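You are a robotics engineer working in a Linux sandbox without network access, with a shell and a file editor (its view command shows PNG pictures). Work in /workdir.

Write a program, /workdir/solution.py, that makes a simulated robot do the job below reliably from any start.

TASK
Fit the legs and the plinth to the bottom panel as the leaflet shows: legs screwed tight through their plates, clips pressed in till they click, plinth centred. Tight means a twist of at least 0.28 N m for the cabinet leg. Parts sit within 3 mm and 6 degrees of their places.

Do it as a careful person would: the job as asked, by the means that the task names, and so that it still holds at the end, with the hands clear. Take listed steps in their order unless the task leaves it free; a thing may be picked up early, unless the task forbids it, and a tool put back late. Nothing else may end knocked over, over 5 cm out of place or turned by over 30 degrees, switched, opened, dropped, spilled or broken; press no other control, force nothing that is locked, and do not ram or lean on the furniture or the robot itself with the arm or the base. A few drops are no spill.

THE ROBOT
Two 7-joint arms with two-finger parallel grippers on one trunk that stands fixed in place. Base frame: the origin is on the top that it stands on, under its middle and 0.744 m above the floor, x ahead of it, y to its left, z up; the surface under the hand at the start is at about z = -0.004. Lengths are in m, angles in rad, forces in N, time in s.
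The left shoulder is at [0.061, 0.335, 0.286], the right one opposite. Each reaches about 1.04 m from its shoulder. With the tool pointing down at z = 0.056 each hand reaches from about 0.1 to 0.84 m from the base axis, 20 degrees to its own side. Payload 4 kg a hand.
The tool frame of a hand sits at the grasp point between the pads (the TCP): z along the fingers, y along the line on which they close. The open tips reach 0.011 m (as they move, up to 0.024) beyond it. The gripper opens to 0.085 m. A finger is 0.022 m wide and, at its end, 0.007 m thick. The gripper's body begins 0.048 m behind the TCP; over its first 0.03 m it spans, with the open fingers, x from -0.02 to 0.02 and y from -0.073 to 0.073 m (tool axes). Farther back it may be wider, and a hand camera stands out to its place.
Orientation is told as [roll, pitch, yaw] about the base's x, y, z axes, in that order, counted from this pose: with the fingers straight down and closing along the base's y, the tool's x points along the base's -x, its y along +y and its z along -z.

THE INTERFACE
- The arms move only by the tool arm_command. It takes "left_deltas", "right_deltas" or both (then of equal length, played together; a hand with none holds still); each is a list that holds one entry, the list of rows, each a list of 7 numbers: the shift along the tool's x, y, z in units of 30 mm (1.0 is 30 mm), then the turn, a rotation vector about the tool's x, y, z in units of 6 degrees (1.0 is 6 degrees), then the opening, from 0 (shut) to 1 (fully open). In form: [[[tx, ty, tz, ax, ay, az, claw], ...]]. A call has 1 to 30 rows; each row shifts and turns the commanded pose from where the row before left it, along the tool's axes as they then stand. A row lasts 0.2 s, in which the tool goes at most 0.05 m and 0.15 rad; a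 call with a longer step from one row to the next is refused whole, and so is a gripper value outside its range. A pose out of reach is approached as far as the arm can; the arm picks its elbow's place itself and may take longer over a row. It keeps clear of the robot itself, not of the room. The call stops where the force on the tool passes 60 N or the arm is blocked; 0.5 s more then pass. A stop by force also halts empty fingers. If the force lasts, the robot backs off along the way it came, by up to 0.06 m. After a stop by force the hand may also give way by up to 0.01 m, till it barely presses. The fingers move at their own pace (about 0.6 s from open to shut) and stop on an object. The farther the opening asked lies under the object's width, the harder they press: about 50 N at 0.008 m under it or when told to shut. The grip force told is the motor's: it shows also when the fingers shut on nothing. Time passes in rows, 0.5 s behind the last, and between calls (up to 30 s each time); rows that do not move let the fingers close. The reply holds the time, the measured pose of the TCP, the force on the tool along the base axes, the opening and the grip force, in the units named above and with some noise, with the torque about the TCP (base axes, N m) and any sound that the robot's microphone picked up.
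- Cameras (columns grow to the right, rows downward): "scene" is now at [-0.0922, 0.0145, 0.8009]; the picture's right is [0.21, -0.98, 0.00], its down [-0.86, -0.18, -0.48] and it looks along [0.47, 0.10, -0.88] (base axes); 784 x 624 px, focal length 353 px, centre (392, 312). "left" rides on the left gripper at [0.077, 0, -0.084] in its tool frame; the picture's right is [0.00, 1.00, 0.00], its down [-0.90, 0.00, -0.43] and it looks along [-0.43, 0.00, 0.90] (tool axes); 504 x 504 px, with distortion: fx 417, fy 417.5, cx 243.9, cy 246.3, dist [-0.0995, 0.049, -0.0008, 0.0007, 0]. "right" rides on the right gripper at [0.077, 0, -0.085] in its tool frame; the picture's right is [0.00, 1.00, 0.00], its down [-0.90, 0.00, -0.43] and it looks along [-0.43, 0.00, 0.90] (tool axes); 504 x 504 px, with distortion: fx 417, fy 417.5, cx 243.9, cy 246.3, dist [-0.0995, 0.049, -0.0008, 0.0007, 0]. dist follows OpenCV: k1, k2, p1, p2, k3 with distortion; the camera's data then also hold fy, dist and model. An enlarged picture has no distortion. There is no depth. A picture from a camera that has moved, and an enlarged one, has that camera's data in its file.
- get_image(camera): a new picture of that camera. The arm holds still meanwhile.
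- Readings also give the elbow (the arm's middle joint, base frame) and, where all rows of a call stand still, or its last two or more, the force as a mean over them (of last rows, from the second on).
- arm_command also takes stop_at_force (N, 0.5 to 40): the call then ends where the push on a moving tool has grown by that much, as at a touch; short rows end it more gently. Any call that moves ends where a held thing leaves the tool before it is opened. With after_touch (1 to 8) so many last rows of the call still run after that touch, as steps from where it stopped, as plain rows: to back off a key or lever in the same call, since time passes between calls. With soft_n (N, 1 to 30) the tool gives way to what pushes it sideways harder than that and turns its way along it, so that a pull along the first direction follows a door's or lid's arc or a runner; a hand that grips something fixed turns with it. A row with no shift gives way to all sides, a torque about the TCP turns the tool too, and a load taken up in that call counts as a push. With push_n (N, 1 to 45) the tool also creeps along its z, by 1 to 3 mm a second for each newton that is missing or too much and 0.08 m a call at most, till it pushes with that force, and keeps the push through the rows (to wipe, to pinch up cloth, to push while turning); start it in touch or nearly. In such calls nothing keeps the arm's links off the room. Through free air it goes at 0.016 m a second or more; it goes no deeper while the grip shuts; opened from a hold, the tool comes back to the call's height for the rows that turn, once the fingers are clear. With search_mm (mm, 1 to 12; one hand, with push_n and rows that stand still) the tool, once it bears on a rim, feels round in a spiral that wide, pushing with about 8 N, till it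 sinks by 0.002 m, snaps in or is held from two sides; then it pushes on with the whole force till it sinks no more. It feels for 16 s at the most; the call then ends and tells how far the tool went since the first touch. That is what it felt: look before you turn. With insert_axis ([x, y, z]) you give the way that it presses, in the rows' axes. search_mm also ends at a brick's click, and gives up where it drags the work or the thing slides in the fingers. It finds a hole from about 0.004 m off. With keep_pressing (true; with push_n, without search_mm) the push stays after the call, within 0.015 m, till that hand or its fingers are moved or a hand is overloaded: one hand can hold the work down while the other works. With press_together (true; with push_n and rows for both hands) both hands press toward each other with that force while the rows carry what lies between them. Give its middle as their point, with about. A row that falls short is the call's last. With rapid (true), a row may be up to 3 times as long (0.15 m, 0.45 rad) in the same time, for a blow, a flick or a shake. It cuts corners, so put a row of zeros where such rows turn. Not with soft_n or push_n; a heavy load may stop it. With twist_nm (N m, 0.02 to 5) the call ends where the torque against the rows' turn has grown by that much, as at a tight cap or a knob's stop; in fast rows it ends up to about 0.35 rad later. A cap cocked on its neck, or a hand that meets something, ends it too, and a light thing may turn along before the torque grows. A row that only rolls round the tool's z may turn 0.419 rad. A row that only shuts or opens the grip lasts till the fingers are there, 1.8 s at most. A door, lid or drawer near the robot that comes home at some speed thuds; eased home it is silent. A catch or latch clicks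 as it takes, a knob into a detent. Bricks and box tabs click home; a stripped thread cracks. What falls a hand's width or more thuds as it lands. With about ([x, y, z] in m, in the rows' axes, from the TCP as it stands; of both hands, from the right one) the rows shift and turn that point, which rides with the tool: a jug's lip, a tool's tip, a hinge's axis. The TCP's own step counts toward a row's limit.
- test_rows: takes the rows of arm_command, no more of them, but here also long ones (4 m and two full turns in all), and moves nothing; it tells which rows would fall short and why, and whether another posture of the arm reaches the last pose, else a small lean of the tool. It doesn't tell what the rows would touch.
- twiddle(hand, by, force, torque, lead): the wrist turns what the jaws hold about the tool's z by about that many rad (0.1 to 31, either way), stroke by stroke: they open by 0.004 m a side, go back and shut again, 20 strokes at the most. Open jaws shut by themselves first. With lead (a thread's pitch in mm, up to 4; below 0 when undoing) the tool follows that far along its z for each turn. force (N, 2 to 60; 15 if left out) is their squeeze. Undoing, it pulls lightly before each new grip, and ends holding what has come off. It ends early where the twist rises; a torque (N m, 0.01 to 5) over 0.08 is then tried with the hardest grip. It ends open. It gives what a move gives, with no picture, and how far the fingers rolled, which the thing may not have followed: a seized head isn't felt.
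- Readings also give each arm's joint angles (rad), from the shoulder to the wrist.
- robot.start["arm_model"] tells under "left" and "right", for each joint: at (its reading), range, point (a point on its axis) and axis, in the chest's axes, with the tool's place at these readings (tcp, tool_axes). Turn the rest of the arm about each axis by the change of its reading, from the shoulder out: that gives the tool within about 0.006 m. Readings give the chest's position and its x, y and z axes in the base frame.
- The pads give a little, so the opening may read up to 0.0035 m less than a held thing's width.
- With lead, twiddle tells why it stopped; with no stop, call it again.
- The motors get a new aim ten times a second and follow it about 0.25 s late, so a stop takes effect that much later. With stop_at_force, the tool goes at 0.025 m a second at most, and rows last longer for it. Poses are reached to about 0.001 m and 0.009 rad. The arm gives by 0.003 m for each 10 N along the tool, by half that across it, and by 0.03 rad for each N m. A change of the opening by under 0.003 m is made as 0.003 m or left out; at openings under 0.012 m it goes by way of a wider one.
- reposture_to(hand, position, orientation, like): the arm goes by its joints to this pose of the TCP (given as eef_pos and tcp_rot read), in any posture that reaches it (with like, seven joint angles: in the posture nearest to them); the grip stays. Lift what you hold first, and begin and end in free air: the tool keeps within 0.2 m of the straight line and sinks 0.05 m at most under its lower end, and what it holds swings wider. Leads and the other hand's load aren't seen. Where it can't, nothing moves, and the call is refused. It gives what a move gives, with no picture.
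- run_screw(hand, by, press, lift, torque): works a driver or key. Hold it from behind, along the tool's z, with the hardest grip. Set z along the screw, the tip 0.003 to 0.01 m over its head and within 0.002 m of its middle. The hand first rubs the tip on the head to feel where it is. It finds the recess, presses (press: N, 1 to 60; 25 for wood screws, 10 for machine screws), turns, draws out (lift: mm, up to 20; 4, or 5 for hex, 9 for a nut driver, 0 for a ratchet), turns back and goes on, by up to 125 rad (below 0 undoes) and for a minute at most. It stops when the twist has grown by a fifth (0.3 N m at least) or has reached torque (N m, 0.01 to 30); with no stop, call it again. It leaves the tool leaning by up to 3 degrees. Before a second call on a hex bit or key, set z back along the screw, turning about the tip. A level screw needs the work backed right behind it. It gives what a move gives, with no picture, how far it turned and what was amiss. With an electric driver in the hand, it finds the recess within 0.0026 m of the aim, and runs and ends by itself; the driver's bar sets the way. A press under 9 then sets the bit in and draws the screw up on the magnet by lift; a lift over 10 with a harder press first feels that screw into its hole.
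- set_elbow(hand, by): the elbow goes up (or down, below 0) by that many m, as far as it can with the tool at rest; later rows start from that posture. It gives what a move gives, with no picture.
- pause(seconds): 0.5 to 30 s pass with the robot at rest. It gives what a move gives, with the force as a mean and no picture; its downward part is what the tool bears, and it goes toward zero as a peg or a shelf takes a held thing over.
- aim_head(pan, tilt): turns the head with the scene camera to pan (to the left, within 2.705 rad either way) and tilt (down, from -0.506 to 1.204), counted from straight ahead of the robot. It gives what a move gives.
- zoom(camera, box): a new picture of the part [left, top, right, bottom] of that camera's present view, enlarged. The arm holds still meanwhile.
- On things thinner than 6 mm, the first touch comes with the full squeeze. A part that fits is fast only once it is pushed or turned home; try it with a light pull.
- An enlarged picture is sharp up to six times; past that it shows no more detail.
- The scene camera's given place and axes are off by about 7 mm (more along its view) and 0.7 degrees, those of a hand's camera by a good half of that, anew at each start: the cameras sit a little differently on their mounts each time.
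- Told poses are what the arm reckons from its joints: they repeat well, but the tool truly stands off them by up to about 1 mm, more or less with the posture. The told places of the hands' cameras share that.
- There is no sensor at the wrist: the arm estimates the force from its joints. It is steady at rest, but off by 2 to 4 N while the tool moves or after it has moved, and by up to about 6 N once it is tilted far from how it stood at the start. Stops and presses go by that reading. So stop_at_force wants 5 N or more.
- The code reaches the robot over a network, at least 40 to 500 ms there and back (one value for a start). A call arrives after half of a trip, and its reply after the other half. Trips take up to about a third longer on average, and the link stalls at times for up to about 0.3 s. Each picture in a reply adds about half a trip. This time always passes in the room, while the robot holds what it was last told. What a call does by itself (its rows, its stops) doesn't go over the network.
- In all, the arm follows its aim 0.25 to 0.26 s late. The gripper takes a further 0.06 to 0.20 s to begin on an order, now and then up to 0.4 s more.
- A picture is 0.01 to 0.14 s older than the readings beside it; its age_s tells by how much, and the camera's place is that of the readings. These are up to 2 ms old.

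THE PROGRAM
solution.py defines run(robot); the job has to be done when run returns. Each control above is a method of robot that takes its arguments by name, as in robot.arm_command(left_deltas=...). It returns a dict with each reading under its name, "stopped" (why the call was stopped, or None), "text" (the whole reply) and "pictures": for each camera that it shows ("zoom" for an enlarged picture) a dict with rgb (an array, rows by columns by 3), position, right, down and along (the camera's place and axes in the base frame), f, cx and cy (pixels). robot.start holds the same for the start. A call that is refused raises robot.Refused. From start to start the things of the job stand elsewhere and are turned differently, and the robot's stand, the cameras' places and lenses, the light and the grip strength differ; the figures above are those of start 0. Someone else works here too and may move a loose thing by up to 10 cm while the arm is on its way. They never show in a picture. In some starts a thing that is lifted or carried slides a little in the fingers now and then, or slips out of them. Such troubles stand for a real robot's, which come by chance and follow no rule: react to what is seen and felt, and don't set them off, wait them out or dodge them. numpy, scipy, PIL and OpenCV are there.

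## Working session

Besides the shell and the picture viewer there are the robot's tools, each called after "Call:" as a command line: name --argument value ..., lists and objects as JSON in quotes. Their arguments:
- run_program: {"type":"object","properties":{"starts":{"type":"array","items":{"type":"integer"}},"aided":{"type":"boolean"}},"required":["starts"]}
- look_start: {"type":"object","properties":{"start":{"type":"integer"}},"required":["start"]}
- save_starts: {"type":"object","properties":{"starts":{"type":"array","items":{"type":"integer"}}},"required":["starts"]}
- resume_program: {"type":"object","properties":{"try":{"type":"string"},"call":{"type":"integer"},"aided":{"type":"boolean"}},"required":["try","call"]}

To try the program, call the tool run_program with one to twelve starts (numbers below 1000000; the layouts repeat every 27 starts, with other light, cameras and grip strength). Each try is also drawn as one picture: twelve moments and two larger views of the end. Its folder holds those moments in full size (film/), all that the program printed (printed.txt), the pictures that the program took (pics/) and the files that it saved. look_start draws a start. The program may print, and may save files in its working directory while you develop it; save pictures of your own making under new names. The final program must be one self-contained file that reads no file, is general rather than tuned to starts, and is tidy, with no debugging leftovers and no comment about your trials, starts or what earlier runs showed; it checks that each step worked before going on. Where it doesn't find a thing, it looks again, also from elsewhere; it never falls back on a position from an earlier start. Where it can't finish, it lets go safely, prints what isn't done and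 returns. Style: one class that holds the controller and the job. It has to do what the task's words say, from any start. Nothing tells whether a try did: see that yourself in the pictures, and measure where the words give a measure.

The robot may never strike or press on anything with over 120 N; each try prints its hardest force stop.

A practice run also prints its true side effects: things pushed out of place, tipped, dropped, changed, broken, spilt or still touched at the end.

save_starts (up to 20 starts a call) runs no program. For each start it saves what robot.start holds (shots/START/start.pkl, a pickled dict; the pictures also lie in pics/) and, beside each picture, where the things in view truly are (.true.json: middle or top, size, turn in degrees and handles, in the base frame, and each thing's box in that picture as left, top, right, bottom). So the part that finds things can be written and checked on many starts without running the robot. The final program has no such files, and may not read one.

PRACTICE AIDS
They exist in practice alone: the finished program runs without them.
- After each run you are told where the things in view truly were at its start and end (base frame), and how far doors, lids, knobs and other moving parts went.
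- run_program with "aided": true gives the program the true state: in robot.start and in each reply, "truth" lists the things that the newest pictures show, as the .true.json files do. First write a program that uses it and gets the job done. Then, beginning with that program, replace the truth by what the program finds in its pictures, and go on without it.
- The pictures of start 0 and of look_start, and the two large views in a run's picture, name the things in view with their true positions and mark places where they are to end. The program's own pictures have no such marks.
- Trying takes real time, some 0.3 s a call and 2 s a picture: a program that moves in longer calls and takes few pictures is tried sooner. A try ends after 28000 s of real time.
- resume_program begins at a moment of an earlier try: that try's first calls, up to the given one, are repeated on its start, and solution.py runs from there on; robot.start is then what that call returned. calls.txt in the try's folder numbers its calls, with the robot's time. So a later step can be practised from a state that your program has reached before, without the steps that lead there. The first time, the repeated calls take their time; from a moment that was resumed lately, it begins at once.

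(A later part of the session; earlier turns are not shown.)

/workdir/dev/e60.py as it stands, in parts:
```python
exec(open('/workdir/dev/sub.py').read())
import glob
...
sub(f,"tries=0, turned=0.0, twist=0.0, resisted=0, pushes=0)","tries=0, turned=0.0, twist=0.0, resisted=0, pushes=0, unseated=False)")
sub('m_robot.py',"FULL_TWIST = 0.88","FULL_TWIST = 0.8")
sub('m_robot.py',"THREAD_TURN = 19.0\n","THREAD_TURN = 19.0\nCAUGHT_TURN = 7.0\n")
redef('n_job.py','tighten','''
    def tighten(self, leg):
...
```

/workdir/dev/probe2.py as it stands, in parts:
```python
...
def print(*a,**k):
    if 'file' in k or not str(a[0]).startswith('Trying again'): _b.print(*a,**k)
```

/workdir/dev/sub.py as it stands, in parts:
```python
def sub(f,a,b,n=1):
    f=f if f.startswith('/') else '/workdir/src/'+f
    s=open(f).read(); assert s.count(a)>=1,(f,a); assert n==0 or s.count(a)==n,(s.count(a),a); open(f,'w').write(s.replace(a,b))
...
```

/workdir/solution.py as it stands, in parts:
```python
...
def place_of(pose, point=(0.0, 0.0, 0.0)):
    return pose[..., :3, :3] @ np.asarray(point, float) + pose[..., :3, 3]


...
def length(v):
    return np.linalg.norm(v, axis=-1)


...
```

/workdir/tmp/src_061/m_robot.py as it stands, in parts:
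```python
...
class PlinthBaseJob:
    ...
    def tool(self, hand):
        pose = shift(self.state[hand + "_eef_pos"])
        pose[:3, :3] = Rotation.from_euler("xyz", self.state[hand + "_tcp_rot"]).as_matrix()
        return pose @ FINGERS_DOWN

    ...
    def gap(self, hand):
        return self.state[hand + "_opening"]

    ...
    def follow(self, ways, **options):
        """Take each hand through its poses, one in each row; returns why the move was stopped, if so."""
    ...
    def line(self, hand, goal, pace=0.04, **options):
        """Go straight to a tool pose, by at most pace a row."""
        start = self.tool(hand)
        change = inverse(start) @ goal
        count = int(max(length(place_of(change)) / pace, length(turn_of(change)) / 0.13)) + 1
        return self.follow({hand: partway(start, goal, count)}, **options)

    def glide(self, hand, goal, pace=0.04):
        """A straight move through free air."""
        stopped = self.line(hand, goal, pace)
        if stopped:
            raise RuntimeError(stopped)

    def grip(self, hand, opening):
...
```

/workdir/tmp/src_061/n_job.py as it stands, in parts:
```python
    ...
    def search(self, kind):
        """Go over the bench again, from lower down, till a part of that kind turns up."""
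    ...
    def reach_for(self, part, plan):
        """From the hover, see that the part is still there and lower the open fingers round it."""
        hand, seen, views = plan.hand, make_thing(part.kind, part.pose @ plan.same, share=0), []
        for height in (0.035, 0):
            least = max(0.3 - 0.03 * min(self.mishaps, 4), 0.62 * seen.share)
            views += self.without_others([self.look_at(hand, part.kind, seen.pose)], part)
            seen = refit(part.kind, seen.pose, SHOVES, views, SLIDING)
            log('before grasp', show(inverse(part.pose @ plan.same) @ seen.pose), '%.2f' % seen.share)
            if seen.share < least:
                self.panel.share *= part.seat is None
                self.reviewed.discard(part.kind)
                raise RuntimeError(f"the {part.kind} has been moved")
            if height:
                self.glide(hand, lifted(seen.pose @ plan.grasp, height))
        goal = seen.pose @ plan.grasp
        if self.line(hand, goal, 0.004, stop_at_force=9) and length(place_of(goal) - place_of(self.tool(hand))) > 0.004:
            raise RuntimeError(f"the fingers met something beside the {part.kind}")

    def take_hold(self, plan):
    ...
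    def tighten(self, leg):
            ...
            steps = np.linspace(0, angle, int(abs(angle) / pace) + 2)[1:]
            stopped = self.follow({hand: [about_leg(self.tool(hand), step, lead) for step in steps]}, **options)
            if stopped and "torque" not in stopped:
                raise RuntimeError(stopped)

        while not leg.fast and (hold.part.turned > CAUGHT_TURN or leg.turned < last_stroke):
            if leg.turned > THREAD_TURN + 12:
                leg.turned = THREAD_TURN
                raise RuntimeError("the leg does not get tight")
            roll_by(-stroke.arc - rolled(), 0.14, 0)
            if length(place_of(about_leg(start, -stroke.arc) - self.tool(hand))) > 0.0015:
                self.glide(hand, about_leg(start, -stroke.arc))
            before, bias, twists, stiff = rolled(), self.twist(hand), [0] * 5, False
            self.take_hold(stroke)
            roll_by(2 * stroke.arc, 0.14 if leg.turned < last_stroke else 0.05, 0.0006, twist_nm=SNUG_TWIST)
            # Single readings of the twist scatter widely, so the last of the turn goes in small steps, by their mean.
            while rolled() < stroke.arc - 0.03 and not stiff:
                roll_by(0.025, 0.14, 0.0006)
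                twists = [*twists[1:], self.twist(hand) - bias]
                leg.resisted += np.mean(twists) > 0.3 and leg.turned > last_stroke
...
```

```bash
cd /workdir && python3 - <<'E'
exec(open('dev/sub.py').read())
sub('m_robot.py','''        """A straight move through free air."""
        stopped = self.line(hand, goal, pace)
        if stopped:
            raise RuntimeError(stopped)
''','''        """A straight move through free air; a stretched arm is given a moment more to come to rest."""
        stopped = self.line(hand, goal, pace)
        if stopped:
            raise RuntimeError(stopped)
        for _ in range(2):
            if length(place_of(goal - self.tool(hand))) > 0.003:
                self.follow({hand: [self.tool(hand)]})
''')
sub('n_job.py','''        if self.line(hand, goal, 0.004, stop_at_force=9) and length(place_of(goal) - place_of(self.tool(hand))) > 0.004:
            raise RuntimeError(f"the fingers met something beside the {part.kind}")
''','''        touched = self.line(hand, goal, 0.004, stop_at_force=9)
        if length(place_of(goal - self.tool(hand))) > (0.004 if touched else 0.008):
            raise RuntimeError(f"the fingers did not get round the {part.kind}")
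''')
sub('n_job.py','''                raise RuntimeError("the leg does not get tight")
''','''                raise RuntimeError("the leg does not get tight")
            if self.gap(hold.hand) < hold.width - 0.008:
                raise RuntimeError("the other hand has no hold on the panel")
''')
E
./final.sh && diff solution.py tmp/final_063.py; cp solution.py tmp/final_066.py; cp -r src tmp/src_066
# gaps of tight holds in the earlier traces
python3 - <<'E'
import glob,re,numpy as np
W=[]
for f in sorted(glob.glob('/workdir/runs/06*/trace.txt')):
    k=0;h=None
    for l in open(f):
        if l.startswith('twist '): h='r' if l.split()[2]=='left' else 'l'; k=0
        elif h and "'stop_at_force': 9}" in l: k+=1
        elif h and k==2 and ' %s p ['%h in l: W.append(float(re.search(r' w ([\d.]+)',l).group(1))); h=None
print(len(W),np.sort(W)[:8],np.sort(W)[-3:])
E
```

```text
unused: ['run', '__init__']
unused local smooth_costs {'result'}
2458 lines; longer than 120: 0 max 120
1186c1186
<         """A straight move through free air; a stretched arm is given a moment more to come to rest."""
---
>         """A straight move through free air."""
1190,1192d1189
<         for _ in range(2):
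<             if length(place_of(goal - self.tool(hand))) > 0.003:
<                 self.follow({hand: [self.tool(hand)]})
2026,2028c2023,2024
<         touched = self.line(hand, goal, 0.004, stop_at_force=9)
<         if length(place_of(goal - self.tool(hand))) > (0.004 if touched else 0.008):
<             raise RuntimeError(f"the fingers did not get round the {part.kind}")
---
>         if self.line(hand, goal, 0.004, stop_at_force=9) and length(place_of(goal) - place_of(self.tool(hand))) > 0.004:
>             raise RuntimeError(f"the fingers met something beside the {part.kind}")
2258,2259d2253
<             if self.gap(hold.hand) < hold.width - 0.008:
<                 raise RuntimeError("the other hand has no hold on the panel")
76 [0.041  0.0413 0.0413 0.0418 0.0418 0.0418 0.0419 0.0421] [0.0449 0.0449 0.0449]
```

Call:
run_program --starts '[209,186,187,189,190,191,194]'

```text
start 209: the program ran to its end; ended at 2028 s after 1203 calls; force stops 0; side effects: none; picture: runs/066_start209/film.png
truly, at the start (base frame, m): bottom panel middle [0.237, 0.57, -0.002], turned 39.0 degrees; leg plate middle [0.272, 1.059, 0.004], turned 17.0 degrees; leg plate middle [0.592, 0.84, 0.004], turned 65.0 degrees; leg plate middle [0.177, 0.805, 0.004], turned -13.0 degrees; leg plate middle [0.368, 0.845, 0.01], turned -93.0 degrees; plinth board middle [0.503, 0.617, 0.034], turned -91.0 degrees; cabinet leg middle [0.4, 0.09, 0.007], turned -114.0 degrees; cabinet leg middle [0.471, 0.37, 0.007], turned -116.0 degrees; cabinet leg middle [0.462, 0.266, 0.007], turned 13.0 degrees; cabinet leg middle [0.175, 0.251, 0.007], turned -130.0 degrees; plinth clip middle [0.126, 0.943, 0.0], turned 123.0 degrees; plinth clip middle [0.371,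 1.015, 0.0], turned 137.0 degrees; bush plate middle [0.3, -0.043, -0.004], turned -93.0 degrees; jig fence middle [0.382, -0.103, -0.003], turned -93.0 degrees; plinth rest middle [0.503, 0.617, 0.003], turned -91.0 degrees; leaflet middle [0.62, 0.293, 0.123], turned -93.0 degrees
truly, at the end (base frame, m): bottom panel middle [0.248, 0.567, -0.002], turned 29.0 degrees; leg plate middle [0.117, 0.552, 0.012], turned -151.0 degrees; leg plate middle [0.166, 0.464, 0.012], turned -151.0 degrees; leg plate middle [0.33, 0.67, 0.012], turned 30.0 degrees; leg plate middle [0.379, 0.582, 0.012], turned 29.0 degrees; plinth board middle [0.291, 0.49, 0.048], turned -151.0 degrees; cabinet leg middle [0.37, 0.578, 0.042], turned 123.0 degrees; cabinet leg middle [0.321, 0.665, 0.042], turned -61.0 degrees; cabinet leg middle [0.174, 0.469, 0.042], turned -93.0 degrees; cabinet leg middle [0.126, 0.556, 0.042], turned 29.0 degrees; plinth clip middle [0.247, 0.466, 0.015], turned -151.0 degrees; plinth clip middle [0.334, 0.514, 0.015], turned -151.0 degrees; plinth rest middle [0.503, 0.617, 0.003], turned -91.0 degrees; plate holder middle [0.37, 0.879, -0.003], turned -93.0 degrees; leg holder middle [0.324, 0.271, 0.01], turned -95.0 degrees
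Trying again: stopped in row 4 (left hand): the held thing left the tool; the commanded pose is now the measured one
Trying again: the leg is not where it was
A leg is tight, with 0.95 N m after 3.1 turns.
A leg is tight, with 0.94 N m after 3.1 turns.
A leg is tight, with 0.66 N m after 3.1 turns.
A leg is tight, with 0.97 N m after 3.1 turns.
Trying again: the clip has been moved
Trying again: the clip does not go in
Trying again: the clip is not where it was
All parts are fitted: 2 clicks were heard, and the plinth is 0.8 mm off centre.

start 186: the program ran to its end; ended at 1488 s after 851 calls; force stops 0; side effects: none; picture: runs/066_start186/film.png
truly, at the start (base frame, m): bottom panel middle [0.285, 0.305, 0.0], turned -84.0 degrees; leg plate middle [0.508, 0.679, 0.006], turned 125.0 degrees; leg plate middle [0.542, 0.362, 0.006], turned 28.0 degrees; leg plate middle [0.072, 0.601, 0.006], turned 150.0 degrees; leg plate middle [0.52, 0.5, 0.006], turned -64.0 degrees; plinth board middle [0.449, 0.299, 0.036], turned -91.0 degrees; cabinet leg middle [0.063, 0.175, 0.009], turned 115.0 degrees; cabinet leg middle [0.313, -0.153, 0.009], turned -138.0 degrees; cabinet leg middle [0.452, 0.062, 0.009], turned 30.0 degrees; cabinet leg middle [0.081, 0.053, 0.009], turned -160.0 degrees; plinth clip middle [0.312, 0.75, 0.001], turned 117.0 degrees; plinth clip middle [0.494, 0.573, 0.001], turned -91.0 degrees; leg holder middle [0.3, -0.006, 0.012], turned -89.0 degrees; leaflet middle [0.598, 0.028, 0.124], turned -89.0 degrees; plate holder middle [0.308, 0.594, -0.001], turned -89.0 degrees; plinth rest middle [0.449, 0.299, 0.005], turned -91.0 degrees
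truly, at the end (base frame, m): bottom panel middle [0.286, 0.311, 0.0], turned -89.0 degrees; leg plate middle [0.235, 0.431, 0.014], turned 91.0 degrees; leg plate middle [0.338, 0.189, 0.014], turned -89.0 degrees; leg plate middle [0.238, 0.188, 0.014], turned -89.0 degrees; leg plate middle [0.335, 0.433, 0.014], turned 91.0 degrees; plinth board middle [0.198, 0.309, 0.05], turned -89.0 degrees; cabinet leg middle [0.335, 0.423, 0.044], turned -40.0 degrees; cabinet leg middle [0.238, 0.198, 0.044], turned -73.0 degrees; cabinet leg middle [0.235, 0.422, 0.044], turned -74.0 degrees; cabinet leg middle [0.338, 0.199, 0.044], turned 115.0 degrees; plinth clip middle [0.198, 0.359, 0.016], turned 91.0 degrees; plinth clip middle [0.199, 0.259, 0.016], turned -89.0 degrees; plinth rest middle [0.449, 0.299, 0.005], turned -91.0 degrees; plate holder middle [0.308, 0.594, -0.001], turned -89.0 degrees; leg holder middle [0.3, -0.006, 0.012], turned -89.0 degrees; leaflet middle [0.598, 0.028, 0.124], turned -89.0 degrees
A leg is tight, with 1.11 N m after 3.1 turns.
A leg is tight, with 0.95 N m after 3.0 turns.
A leg is tight, with 0.57 N m after 3.0 turns.
A leg is tight, with 0.99 N m after 3.0 turns.
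All parts are fitted: 2 clicks were heard, and the plinth is 0.5 mm off centre.

start 187: the program ran to its end; ended at 1616 s after 868 calls; force stops 0; side effects: none; picture: runs/066_start187/film.png
truly, at the start (base frame, m): bottom panel middle [0.374, 0.17, 0.005], turned -100.0 degrees; leg plate middle [0.573, 0.493, 0.013], turned -23.0 degrees; leg plate middle [0.203, 0.397, 0.011], turned 56.0 degrees; leg plate middle [0.613, 0.572, 0.011], turned 175.0 degrees; leg plate middle [0.355, 0.634, 0.011], turned -119.0 degrees; plinth board middle [0.521, 0.079, 0.041], turned -99.0 degrees; cabinet leg middle [0.218, 0.195, 0.014], turned -82.0 degrees; cabinet leg middle [0.381, -0.181, 0.014], turned 124.0 degrees; cabinet leg middle [0.158, 0.045, 0.014], turned -127.0 degrees; cabinet leg middle [0.124, -0.199, 0.014], turned -104.0 degrees; plinth clip middle [0.605, 0.335, 0.006], turned 135.0 degrees; plinth clip middle [0.249, 0.522, 0.006], turned -86.0 degrees; plinth rest middle [0.521, 0.079, 0.01], turned -99.0 degrees; leg holder middle [0.225, -0.134, 0.017], turned -117.0 degrees; leaflet middle [0.614, -0.158, 0.129], turned -99.0 degrees; plate holder middle [0.426, 0.45, 0.004], turned -99.0 degrees
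truly, at the end (base frame, m): bottom panel middle [0.371, 0.173, 0.005], turned -106.0 degrees; leg plate middle [0.387, 0.043, 0.019], turned -106.0 degrees; leg plate middle [0.356, 0.304, 0.019], turned 74.0 degrees; leg plate middle [0.29, 0.069, 0.019], turned -105.0 degrees; leg plate middle [0.451, 0.277, 0.019], turned 74.0 degrees; plinth board middle [0.286, 0.197, 0.055], turned -106.0 degrees; cabinet leg middle [0.449, 0.268, 0.049], turned -82.0 degrees; cabinet leg middle [0.389, 0.052, 0.049], turned 169.0 degrees; cabinet leg middle [0.353, 0.295, 0.049], turned -87.0 degrees; cabinet leg middle [0.293, 0.079, 0.049], turned -18.0 degrees; plinth clip middle [0.273, 0.149, 0.021], turned -105.0 degrees; plinth clip middle [0.3, 0.245, 0.021], turned -105.0 degrees; plinth rest middle [0.521, 0.079, 0.01], turned -99.0 degrees; plate holder middle [0.426, 0.45, 0.004], turned -99.0 degrees; leg holder middle [0.225, -0.134, 0.017], turned -117.0 degrees
A leg is tight, with 0.99 N m after 3.1 turns.
A leg is tight, with 1.09 N m after 3.1 turns.
A leg is tight, with 0.80 N m after 3.1 turns.
A leg is tight, with 1.26 N m after 3.1 turns.
All parts are fitted: 2 clicks were heard, and the plinth is 0.6 mm off centre.

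start 189: the program ran to its end; ended at 1574 s after 882 calls; force stops 0; side effects: none; picture: runs/066_start189/film.png
truly, at the start (base frame, m): bottom panel middle [0.432, 0.187, 0.004], turned -145.0 degrees; leg plate middle [0.628, 0.608, 0.01], turned 54.0 degrees; leg plate middle [0.432, 0.398, 0.01], turned 165.0 degrees; leg plate middle [0.891, 0.21, 0.01], turned -58.0 degrees; leg plate middle [0.564, 0.49, 0.01], turned 159.0 degrees; plinth board middle [0.577, 0.083, 0.04], turned -144.0 degrees; cabinet leg middle [0.315, -0.062, 0.013], turned -130.0 degrees; cabinet leg middle [0.085, -0.116, 0.013], turned -117.0 degrees; cabinet leg middle [0.014, 0.143, 0.013], turned -178.0 degrees; cabinet leg middle [0.18, 0.269, 0.013], turned 137.0 degrees; plinth clip middle [0.731, 0.118, 0.006], turned -7.0 degrees; plinth clip middle [0.55, 0.341, 0.009], turned -69.0 degrees; leaflet middle [0.381, -0.213, 0.129], turned -145.0 degrees; plate holder middle [0.687, 0.346, 0.003], turned -145.0 degrees; leg holder middle [0.186, 0.015, 0.016], turned -145.0 degrees; plinth rest middle [0.577, 0.083, 0.009], turned -144.0 degrees
truly, at the end (base frame, m): bottom panel middle [0.435, 0.19, 0.004], turned -148.0 degrees; leg plate middle [0.565, 0.213, 0.018], turned 32.0 degrees; leg plate middle [0.359, 0.082, 0.018], turned -148.0 degrees; leg plate middle [0.306, 0.167, 0.018], turned -148.0 degrees; leg plate middle [0.511, 0.297, 0.018], turned 32.0 degrees; plinth board middle [0.388, 0.264, 0.054], turned -148.0 degrees; cabinet leg middle [0.503, 0.292, 0.048], turned -134.0 degrees; cabinet leg middle [0.314, 0.172, 0.048], turned -137.0 degrees; cabinet leg middle [0.368, 0.088, 0.048], turned 106.0 degrees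; cabinet leg middle [0.557, 0.207, 0.048], turned 138.0 degrees; plinth clip middle [0.431, 0.291, 0.021], turned 32.0 degrees; plinth clip middle [0.346, 0.237, 0.021], turned 33.0 degrees; plinth rest middle [0.577, 0.083, 0.009], turned -144.0 degrees; plate holder middle [0.687, 0.346, 0.003], turned -145.0 degrees; leg holder middle [0.186, 0.015, 0.016], turned -145.0 degrees
A leg is tight, with 1.16 N m after 3.1 turns.
A leg is tight, with 0.78 N m after 3.1 turns.
A leg is tight, with 0.91 N m after 3.0 turns.
A leg is tight, with 1.01 N m after 3.0 turns.
All parts are fitted: 2 clicks were heard, and the plinth is 0.2 mm off centre.

start 190: the program ran to its end; ended at 1669 s after 830 calls; force stops 0; side effects: none; picture: runs/066_start190/film.png
truly, at the start (base frame, m): bottom panel middle [0.354, 0.289, 0.002], turned -104.0 degrees; leg plate middle [0.648, 0.384, 0.008], turned 178.0 degrees; leg plate middle [0.528, 0.679, 0.009], turned 129.0 degrees; leg plate middle [0.635, 0.503, 0.008], turned 7.0 degrees; plinth board middle [0.514, 0.29, 0.038], turned -104.0 degrees; cabinet leg middle [0.069, 0.09, 0.01], turned 122.0 degrees; cabinet leg middle [0.409, -0.119, 0.01], turned 0.0 degrees; cabinet leg middle [0.355, -0.188, 0.01], turned 51.0 degrees; cabinet leg middle [0.131, -0.063, 0.01], turned 21.0 degrees; plinth clip middle [0.301, 0.573, 0.003], turned -102.0 degrees; plate holder middle [0.441, 0.577, 0.001], turned -104.0 degrees; leg holder middle [0.356, 0.002, 0.014], turned -85.0 degrees; leaflet middle [0.6, 0.025, 0.126], turned -104.0 degrees; plinth rest middle [0.514, 0.29, 0.007], turned -104.0 degrees
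truly, at the end (base frame, m): bottom panel middle [0.352, 0.287, 0.002], turned -107.0 degrees; leg plate middle [0.341, 0.418, 0.015], turned 74.0 degrees; leg plate middle [0.437, 0.389, 0.015], turned 73.0 degrees; leg plate middle [0.269, 0.186, 0.015], turned -107.0 degrees; leg plate middle [0.364, 0.156, 0.015], turned -107.0 degrees; plinth board middle [0.268, 0.314, 0.052], turned -107.0 degrees; cabinet leg middle [0.338, 0.409, 0.045], turned 177.0 degrees; cabinet leg middle [0.433, 0.38, 0.045], turned 80.0 degrees; cabinet leg middle [0.367, 0.166, 0.045], turned 23.0 degrees; cabinet leg middle [0.272, 0.195, 0.045], turned -96.0 degrees; plinth clip middle [0.283, 0.361, 0.018], turned 73.0 degrees; plinth clip middle [0.254, 0.266, 0.018], turned -107.0 degrees; plinth rest middle [0.514, 0.29, 0.007], turned -104.0 degrees; leg holder middle [0.356, 0.002, 0.014], turned -85.0 degrees; plate holder middle [0.441, 0.577, 0.001], turned -104.0 degrees; leaflet middle [0.6, 0.025, 0.126], turned -104.0 degrees
A leg is tight, with 0.84 N m after 3.0 turns.
A leg is tight, with 0.91 N m after 3.1 turns.
A leg is tight, with 1.21 N m after 3.1 turns.
A leg is tight, with 1.00 N m after 3.1 turns.
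All parts are fitted: 2 clicks were heard, and the plinth is 0.3 mm off centre.

start 191: the program ran to its end; ended at 1544 s after 804 calls; force stops 0; side effects: none; picture: runs/066_start191/film.png
truly, at the start (base frame, m): bottom panel middle [0.259, -0.166, 0.008], turned 71.0 degrees; leg plate middle [0.21, 0.286, 0.014], turned 20.0 degrees; leg plate middle [0.396, 0.139, 0.02], turned -81.0 degrees; leg plate middle [0.139, 0.06, 0.014], turned 176.0 degrees; leg plate middle [0.565, -0.025, 0.014], turned -1.0 degrees; plinth board middle [0.49, -0.116, 0.044], turned -75.0 degrees; cabinet leg middle [0.531, -0.337, 0.016], turned -69.0 degrees; cabinet leg middle [0.305, -0.545, 0.016], turned 28.0 degrees; cabinet leg middle [0.442, -0.658, 0.018], turned 9.0 degrees; plinth clip middle [0.508, 0.267, 0.009], turned -69.0 degrees; plinth clip middle [0.502, 0.104, 0.009], turned -32.0 degrees; plinth rest middle [0.49, -0.116, 0.013], turned -75.0 degrees; leg holder middle [0.396, -0.433, 0.02], turned -81.0 degrees; plate holder middle [0.316, 0.161, 0.007], turned -81.0 degrees; leaflet middle [0.686, -0.357, 0.132], turned -81.0 degrees
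truly, at the end (base frame, m): bottom panel middle [0.26, -0.163, 0.008], turned 67.0 degrees; leg plate middle [0.261, -0.031, 0.021], turned 67.0 degrees; leg plate middle [0.354, -0.07, 0.021], turned 67.0 degrees; leg plate middle [0.259, -0.295, 0.021], turned -113.0 degrees; leg plate middle [0.167, -0.255, 0.022], turned -112.0 degrees; plinth board middle [0.341, -0.197, 0.058], turned -113.0 degrees; cabinet leg middle [0.257, -0.04, 0.051], turned -99.0 degrees; cabinet leg middle [0.17, -0.247, 0.051], turned -14.0 degrees; cabinet leg middle [0.263, -0.286, 0.051], turned 29.0 degrees; cabinet leg middle [0.35, -0.079, 0.051], turned 106.0 degrees; plinth clip middle [0.322, -0.243, 0.024], turned -112.0 degrees; plinth clip middle [0.361, -0.151, 0.024], turned -113.0 degrees; plinth rest middle [0.49, -0.116, 0.013], turned -75.0 degrees; plate holder middle [0.316, 0.161, 0.007], turned -81.0 degrees; leg holder middle [0.396, -0.433, 0.02], turned -81.0 degrees
A leg is tight, with 0.87 N m after 3.0 turns.
A leg is tight, with 0.52 N m after 3.1 turns.
A leg is tight, with 0.90 N m after 3.0 turns.
A leg is tight, with 0.79 N m after 3.0 turns.
All parts are fitted: 2 clicks were heard, and the plinth is 0.2 mm off centre.

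start 194: the program ran to its end; ended at 1778 s after 1030 calls; force stops 0; side effects: none; picture: runs/066_start194/film.png
truly, at the start (base frame, m): bottom panel middle [0.228, 0.318, -0.001], turned -105.0 degrees; leg plate middle [0.596, 0.681, 0.005], turned -42.0 degrees; leg plate middle [0.551, 0.252, 0.005], turned -115.0 degrees; leg plate middle [0.574, 0.371, 0.005], turned 27.0 degrees; leg plate middle [0.618, 0.517, 0.005], turned -54.0 degrees; plinth board middle [0.398, 0.24, 0.035], turned -101.0 degrees; cabinet leg middle [0.294, -0.186, 0.007], turned -153.0 degrees; cabinet leg middle [0.045, 0.102, 0.007], turned -137.0 degrees; cabinet leg middle [0.405, 0.011, 0.007], turned -65.0 degrees; cabinet leg middle [0.18, -0.128, 0.007], turned 43.0 degrees; plinth clip middle [0.456, 0.7, 0.0], turned 58.0 degrees; plinth clip middle [0.282, 0.615, 0.0], turned 106.0 degrees; leaflet middle [0.549, -0.035, 0.123], turned -104.0 degrees; leg holder middle [0.246, -0.01, 0.011], turned -104.0 degrees; plate holder middle [0.407, 0.568, -0.002], turned -104.0 degrees; plinth rest middle [0.398, 0.24, 0.004], turned -101.0 degrees
truly, at the end (base frame, m): bottom panel middle [0.262, 0.289, -0.001], turned -105.0 degrees; leg plate middle [0.182, 0.184, 0.012], turned -105.0 degrees; leg plate middle [0.341, 0.393, 0.012], turned 75.0 degrees; leg plate middle [0.245, 0.419, 0.012], turned 75.0 degrees; leg plate middle [0.279, 0.158, 0.012], turned -105.0 degrees; plinth board middle [0.177, 0.311, 0.049], turned -105.0 degrees; cabinet leg middle [0.184, 0.193, 0.042], turned -129.0 degrees; cabinet leg middle [0.281, 0.167, 0.042], turned -164.0 degrees; cabinet leg middle [0.242, 0.41, 0.042], turned 116.0 degrees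; cabinet leg middle [0.339, 0.384, 0.042], turned -125.0 degrees; plinth clip middle [0.19, 0.36, 0.015], turned -105.0 degrees; plinth clip middle [0.164, 0.263, 0.015], turned -105.0 degrees; plinth rest middle [0.398, 0.24, 0.004], turned -101.0 degrees; leg holder middle [0.246, -0.01, 0.011], turned -104.0 degrees; leaflet middle [0.549, -0.035, 0.123], turned -104.0 degrees; plate holder middle [0.407, 0.568, -0.002], turned -104.0 degrees
A leg is tight, with 0.65 N m after 3.1 turns.
A leg is tight, with 1.08 N m after 3.1 turns.
A leg is tight, with 0.76 N m after 3.0 turns.
A leg is tight, with 0.69 N m after 3.1 turns.
Trying again: the fingers did not close on the part
Trying again: stopped (left hand): the held thing left the tool; the commanded pose is now the measured one
Trying again: the clip is not where it was
All parts are fitted: 2 clicks were heard, and the plinth is 0.1 mm off centre.
```

```bash
cd /workdir && python3 dev/chk.py <<'E'
209: panel [0.248, 0.567, -0.002] 29; plate [0.117, 0.552, 0.012] -151; plate [0.166, 0.464, 0.012] -151; plate [0.33, 0.67, 0.012] 30; plate [0.379, 0.582, 0.012] 29; plinth [0.291, 0.49, 0.048] -151; leg [0.37, 0.578, 0.042]; leg [0.321, 0.665, 0.042]; leg [0.174, 0.469, 0.042]; leg [0.126, 0.556, 0.042]; clip [0.247, 0.466, 0.015] -151; clip [0.334, 0.514, 0.015] -151
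186: panel [0.286, 0.311, 0.0] -89; plate [0.235, 0.431, 0.014] 91; plate [0.338, 0.189, 0.014] -89; plate [0.238, 0.188, 0.014] -89; plate [0.335, 0.433, 0.014] 91; plinth [0.198, 0.309, 0.05] -89; leg [0.335, 0.423, 0.044]; leg [0.238, 0.198, 0.044]; leg [0.235, 0.422, 0.044]; leg [0.338, 0.199, 0.044]; clip [0.198, 0.359, 0.016] 91; clip [0.199, 0.259, 0.016] -89
187: panel [0.371, 0.173, 0.005] -106; plate [0.387, 0.043, 0.019] -106; plate [0.356, 0.304, 0.019] 74; plate [0.29, 0.069, 0.019] -105; plate [0.451, 0.277, 0.019] 74; plinth [0.286, 0.197, 0.055] -106; leg [0.449, 0.268, 0.049]; leg [0.389, 0.052, 0.049]; leg [0.353, 0.295, 0.049]; leg [0.293, 0.079, 0.049]; clip [0.273, 0.149, 0.021] -105; clip [0.3, 0.245, 0.021] -105
189: panel [0.435, 0.19, 0.004] -148; plate [0.565, 0.213, 0.018] 32; plate [0.359, 0.082, 0.018] -148; plate [0.306, 0.167, 0.018] -148; plate [0.511, 0.297, 0.018] 32; plinth [0.388, 0.264, 0.054] -148; leg [0.503, 0.292, 0.048]; leg [0.314, 0.172, 0.048]; leg [0.368, 0.088, 0.048]; leg [0.557, 0.207, 0.048]; clip [0.431, 0.291, 0.021] 32; clip [0.346, 0.237, 0.021] 33
190: panel [0.352, 0.287, 0.002] -107; plate [0.341, 0.418, 0.015] 74; plate [0.437, 0.389, 0.015] 73; plate [0.269, 0.186, 0.015] -107; plate [0.364, 0.156, 0.015] -107; plinth [0.268, 0.314, 0.052] -107; leg [0.338, 0.409, 0.045]; leg [0.433, 0.38, 0.045]; leg [0.367, 0.166, 0.045]; leg [0.272, 0.195, 0.045]; clip [0.283, 0.361, 0.018] 73; clip [0.254, 0.266, 0.018] -107
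191: panel [0.26, -0.163, 0.008] 67; plate [0.261, -0.031, 0.021] 67; plate [0.354, -0.07, 0.021] 67; plate [0.259, -0.295, 0.021] -113; plate [0.167, -0.255, 0.022] -112; plinth [0.341, -0.197, 0.058] -113; leg [0.257, -0.04, 0.051]; leg [0.17, -0.247, 0.051]; leg [0.263, -0.286, 0.051]; leg [0.35, -0.079, 0.051]; clip [0.322, -0.243, 0.024] -112; clip [0.361, -0.151, 0.024] -113
194: panel [0.262, 0.289, -0.001] -105; plate [0.182, 0.184, 0.012] -105; plate [0.341, 0.393, 0.012] 75; plate [0.245, 0.419, 0.012] 75; plate [0.279, 0.158, 0.012] -105; plinth [0.177, 0.311, 0.049] -105; leg [0.184, 0.193, 0.042]; leg [0.281, 0.167, 0.042]; leg [0.242, 0.41, 0.042]; leg [0.339, 0.384, 0.042]; clip [0.19, 0.36, 0.015] -105; clip [0.164, 0.263, 0.015] -105
E
```

```text
209 plate 0.6mm 1deg leg 0.6mm 0deg clip 1.0mm 0deg plinth 0.2mm 0deg
186 plate 1.5mm 0deg leg 0.9mm 0deg clip 1.1mm 0deg plinth 0.9mm 0deg
187 plate 1.2mm 1deg leg 0.7mm 0deg clip 0.6mm 1deg plinth 0.4mm 0deg
189 plate 0.8mm 0deg leg 1.0mm 0deg clip 1.0mm 1deg plinth 0.4mm 0deg
190 plate 1.7mm 1deg leg 1.3mm 0deg clip 1.3mm 0deg plinth 1.1mm 0deg
191 plate 1.2mm 1deg leg 1.1mm 0deg clip 0.6mm 1deg plinth 0.2mm 0deg
194 plate 1.6mm 0deg leg 1.4mm 0deg clip 0.6mm 0deg plinth 0.8mm 0deg
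```

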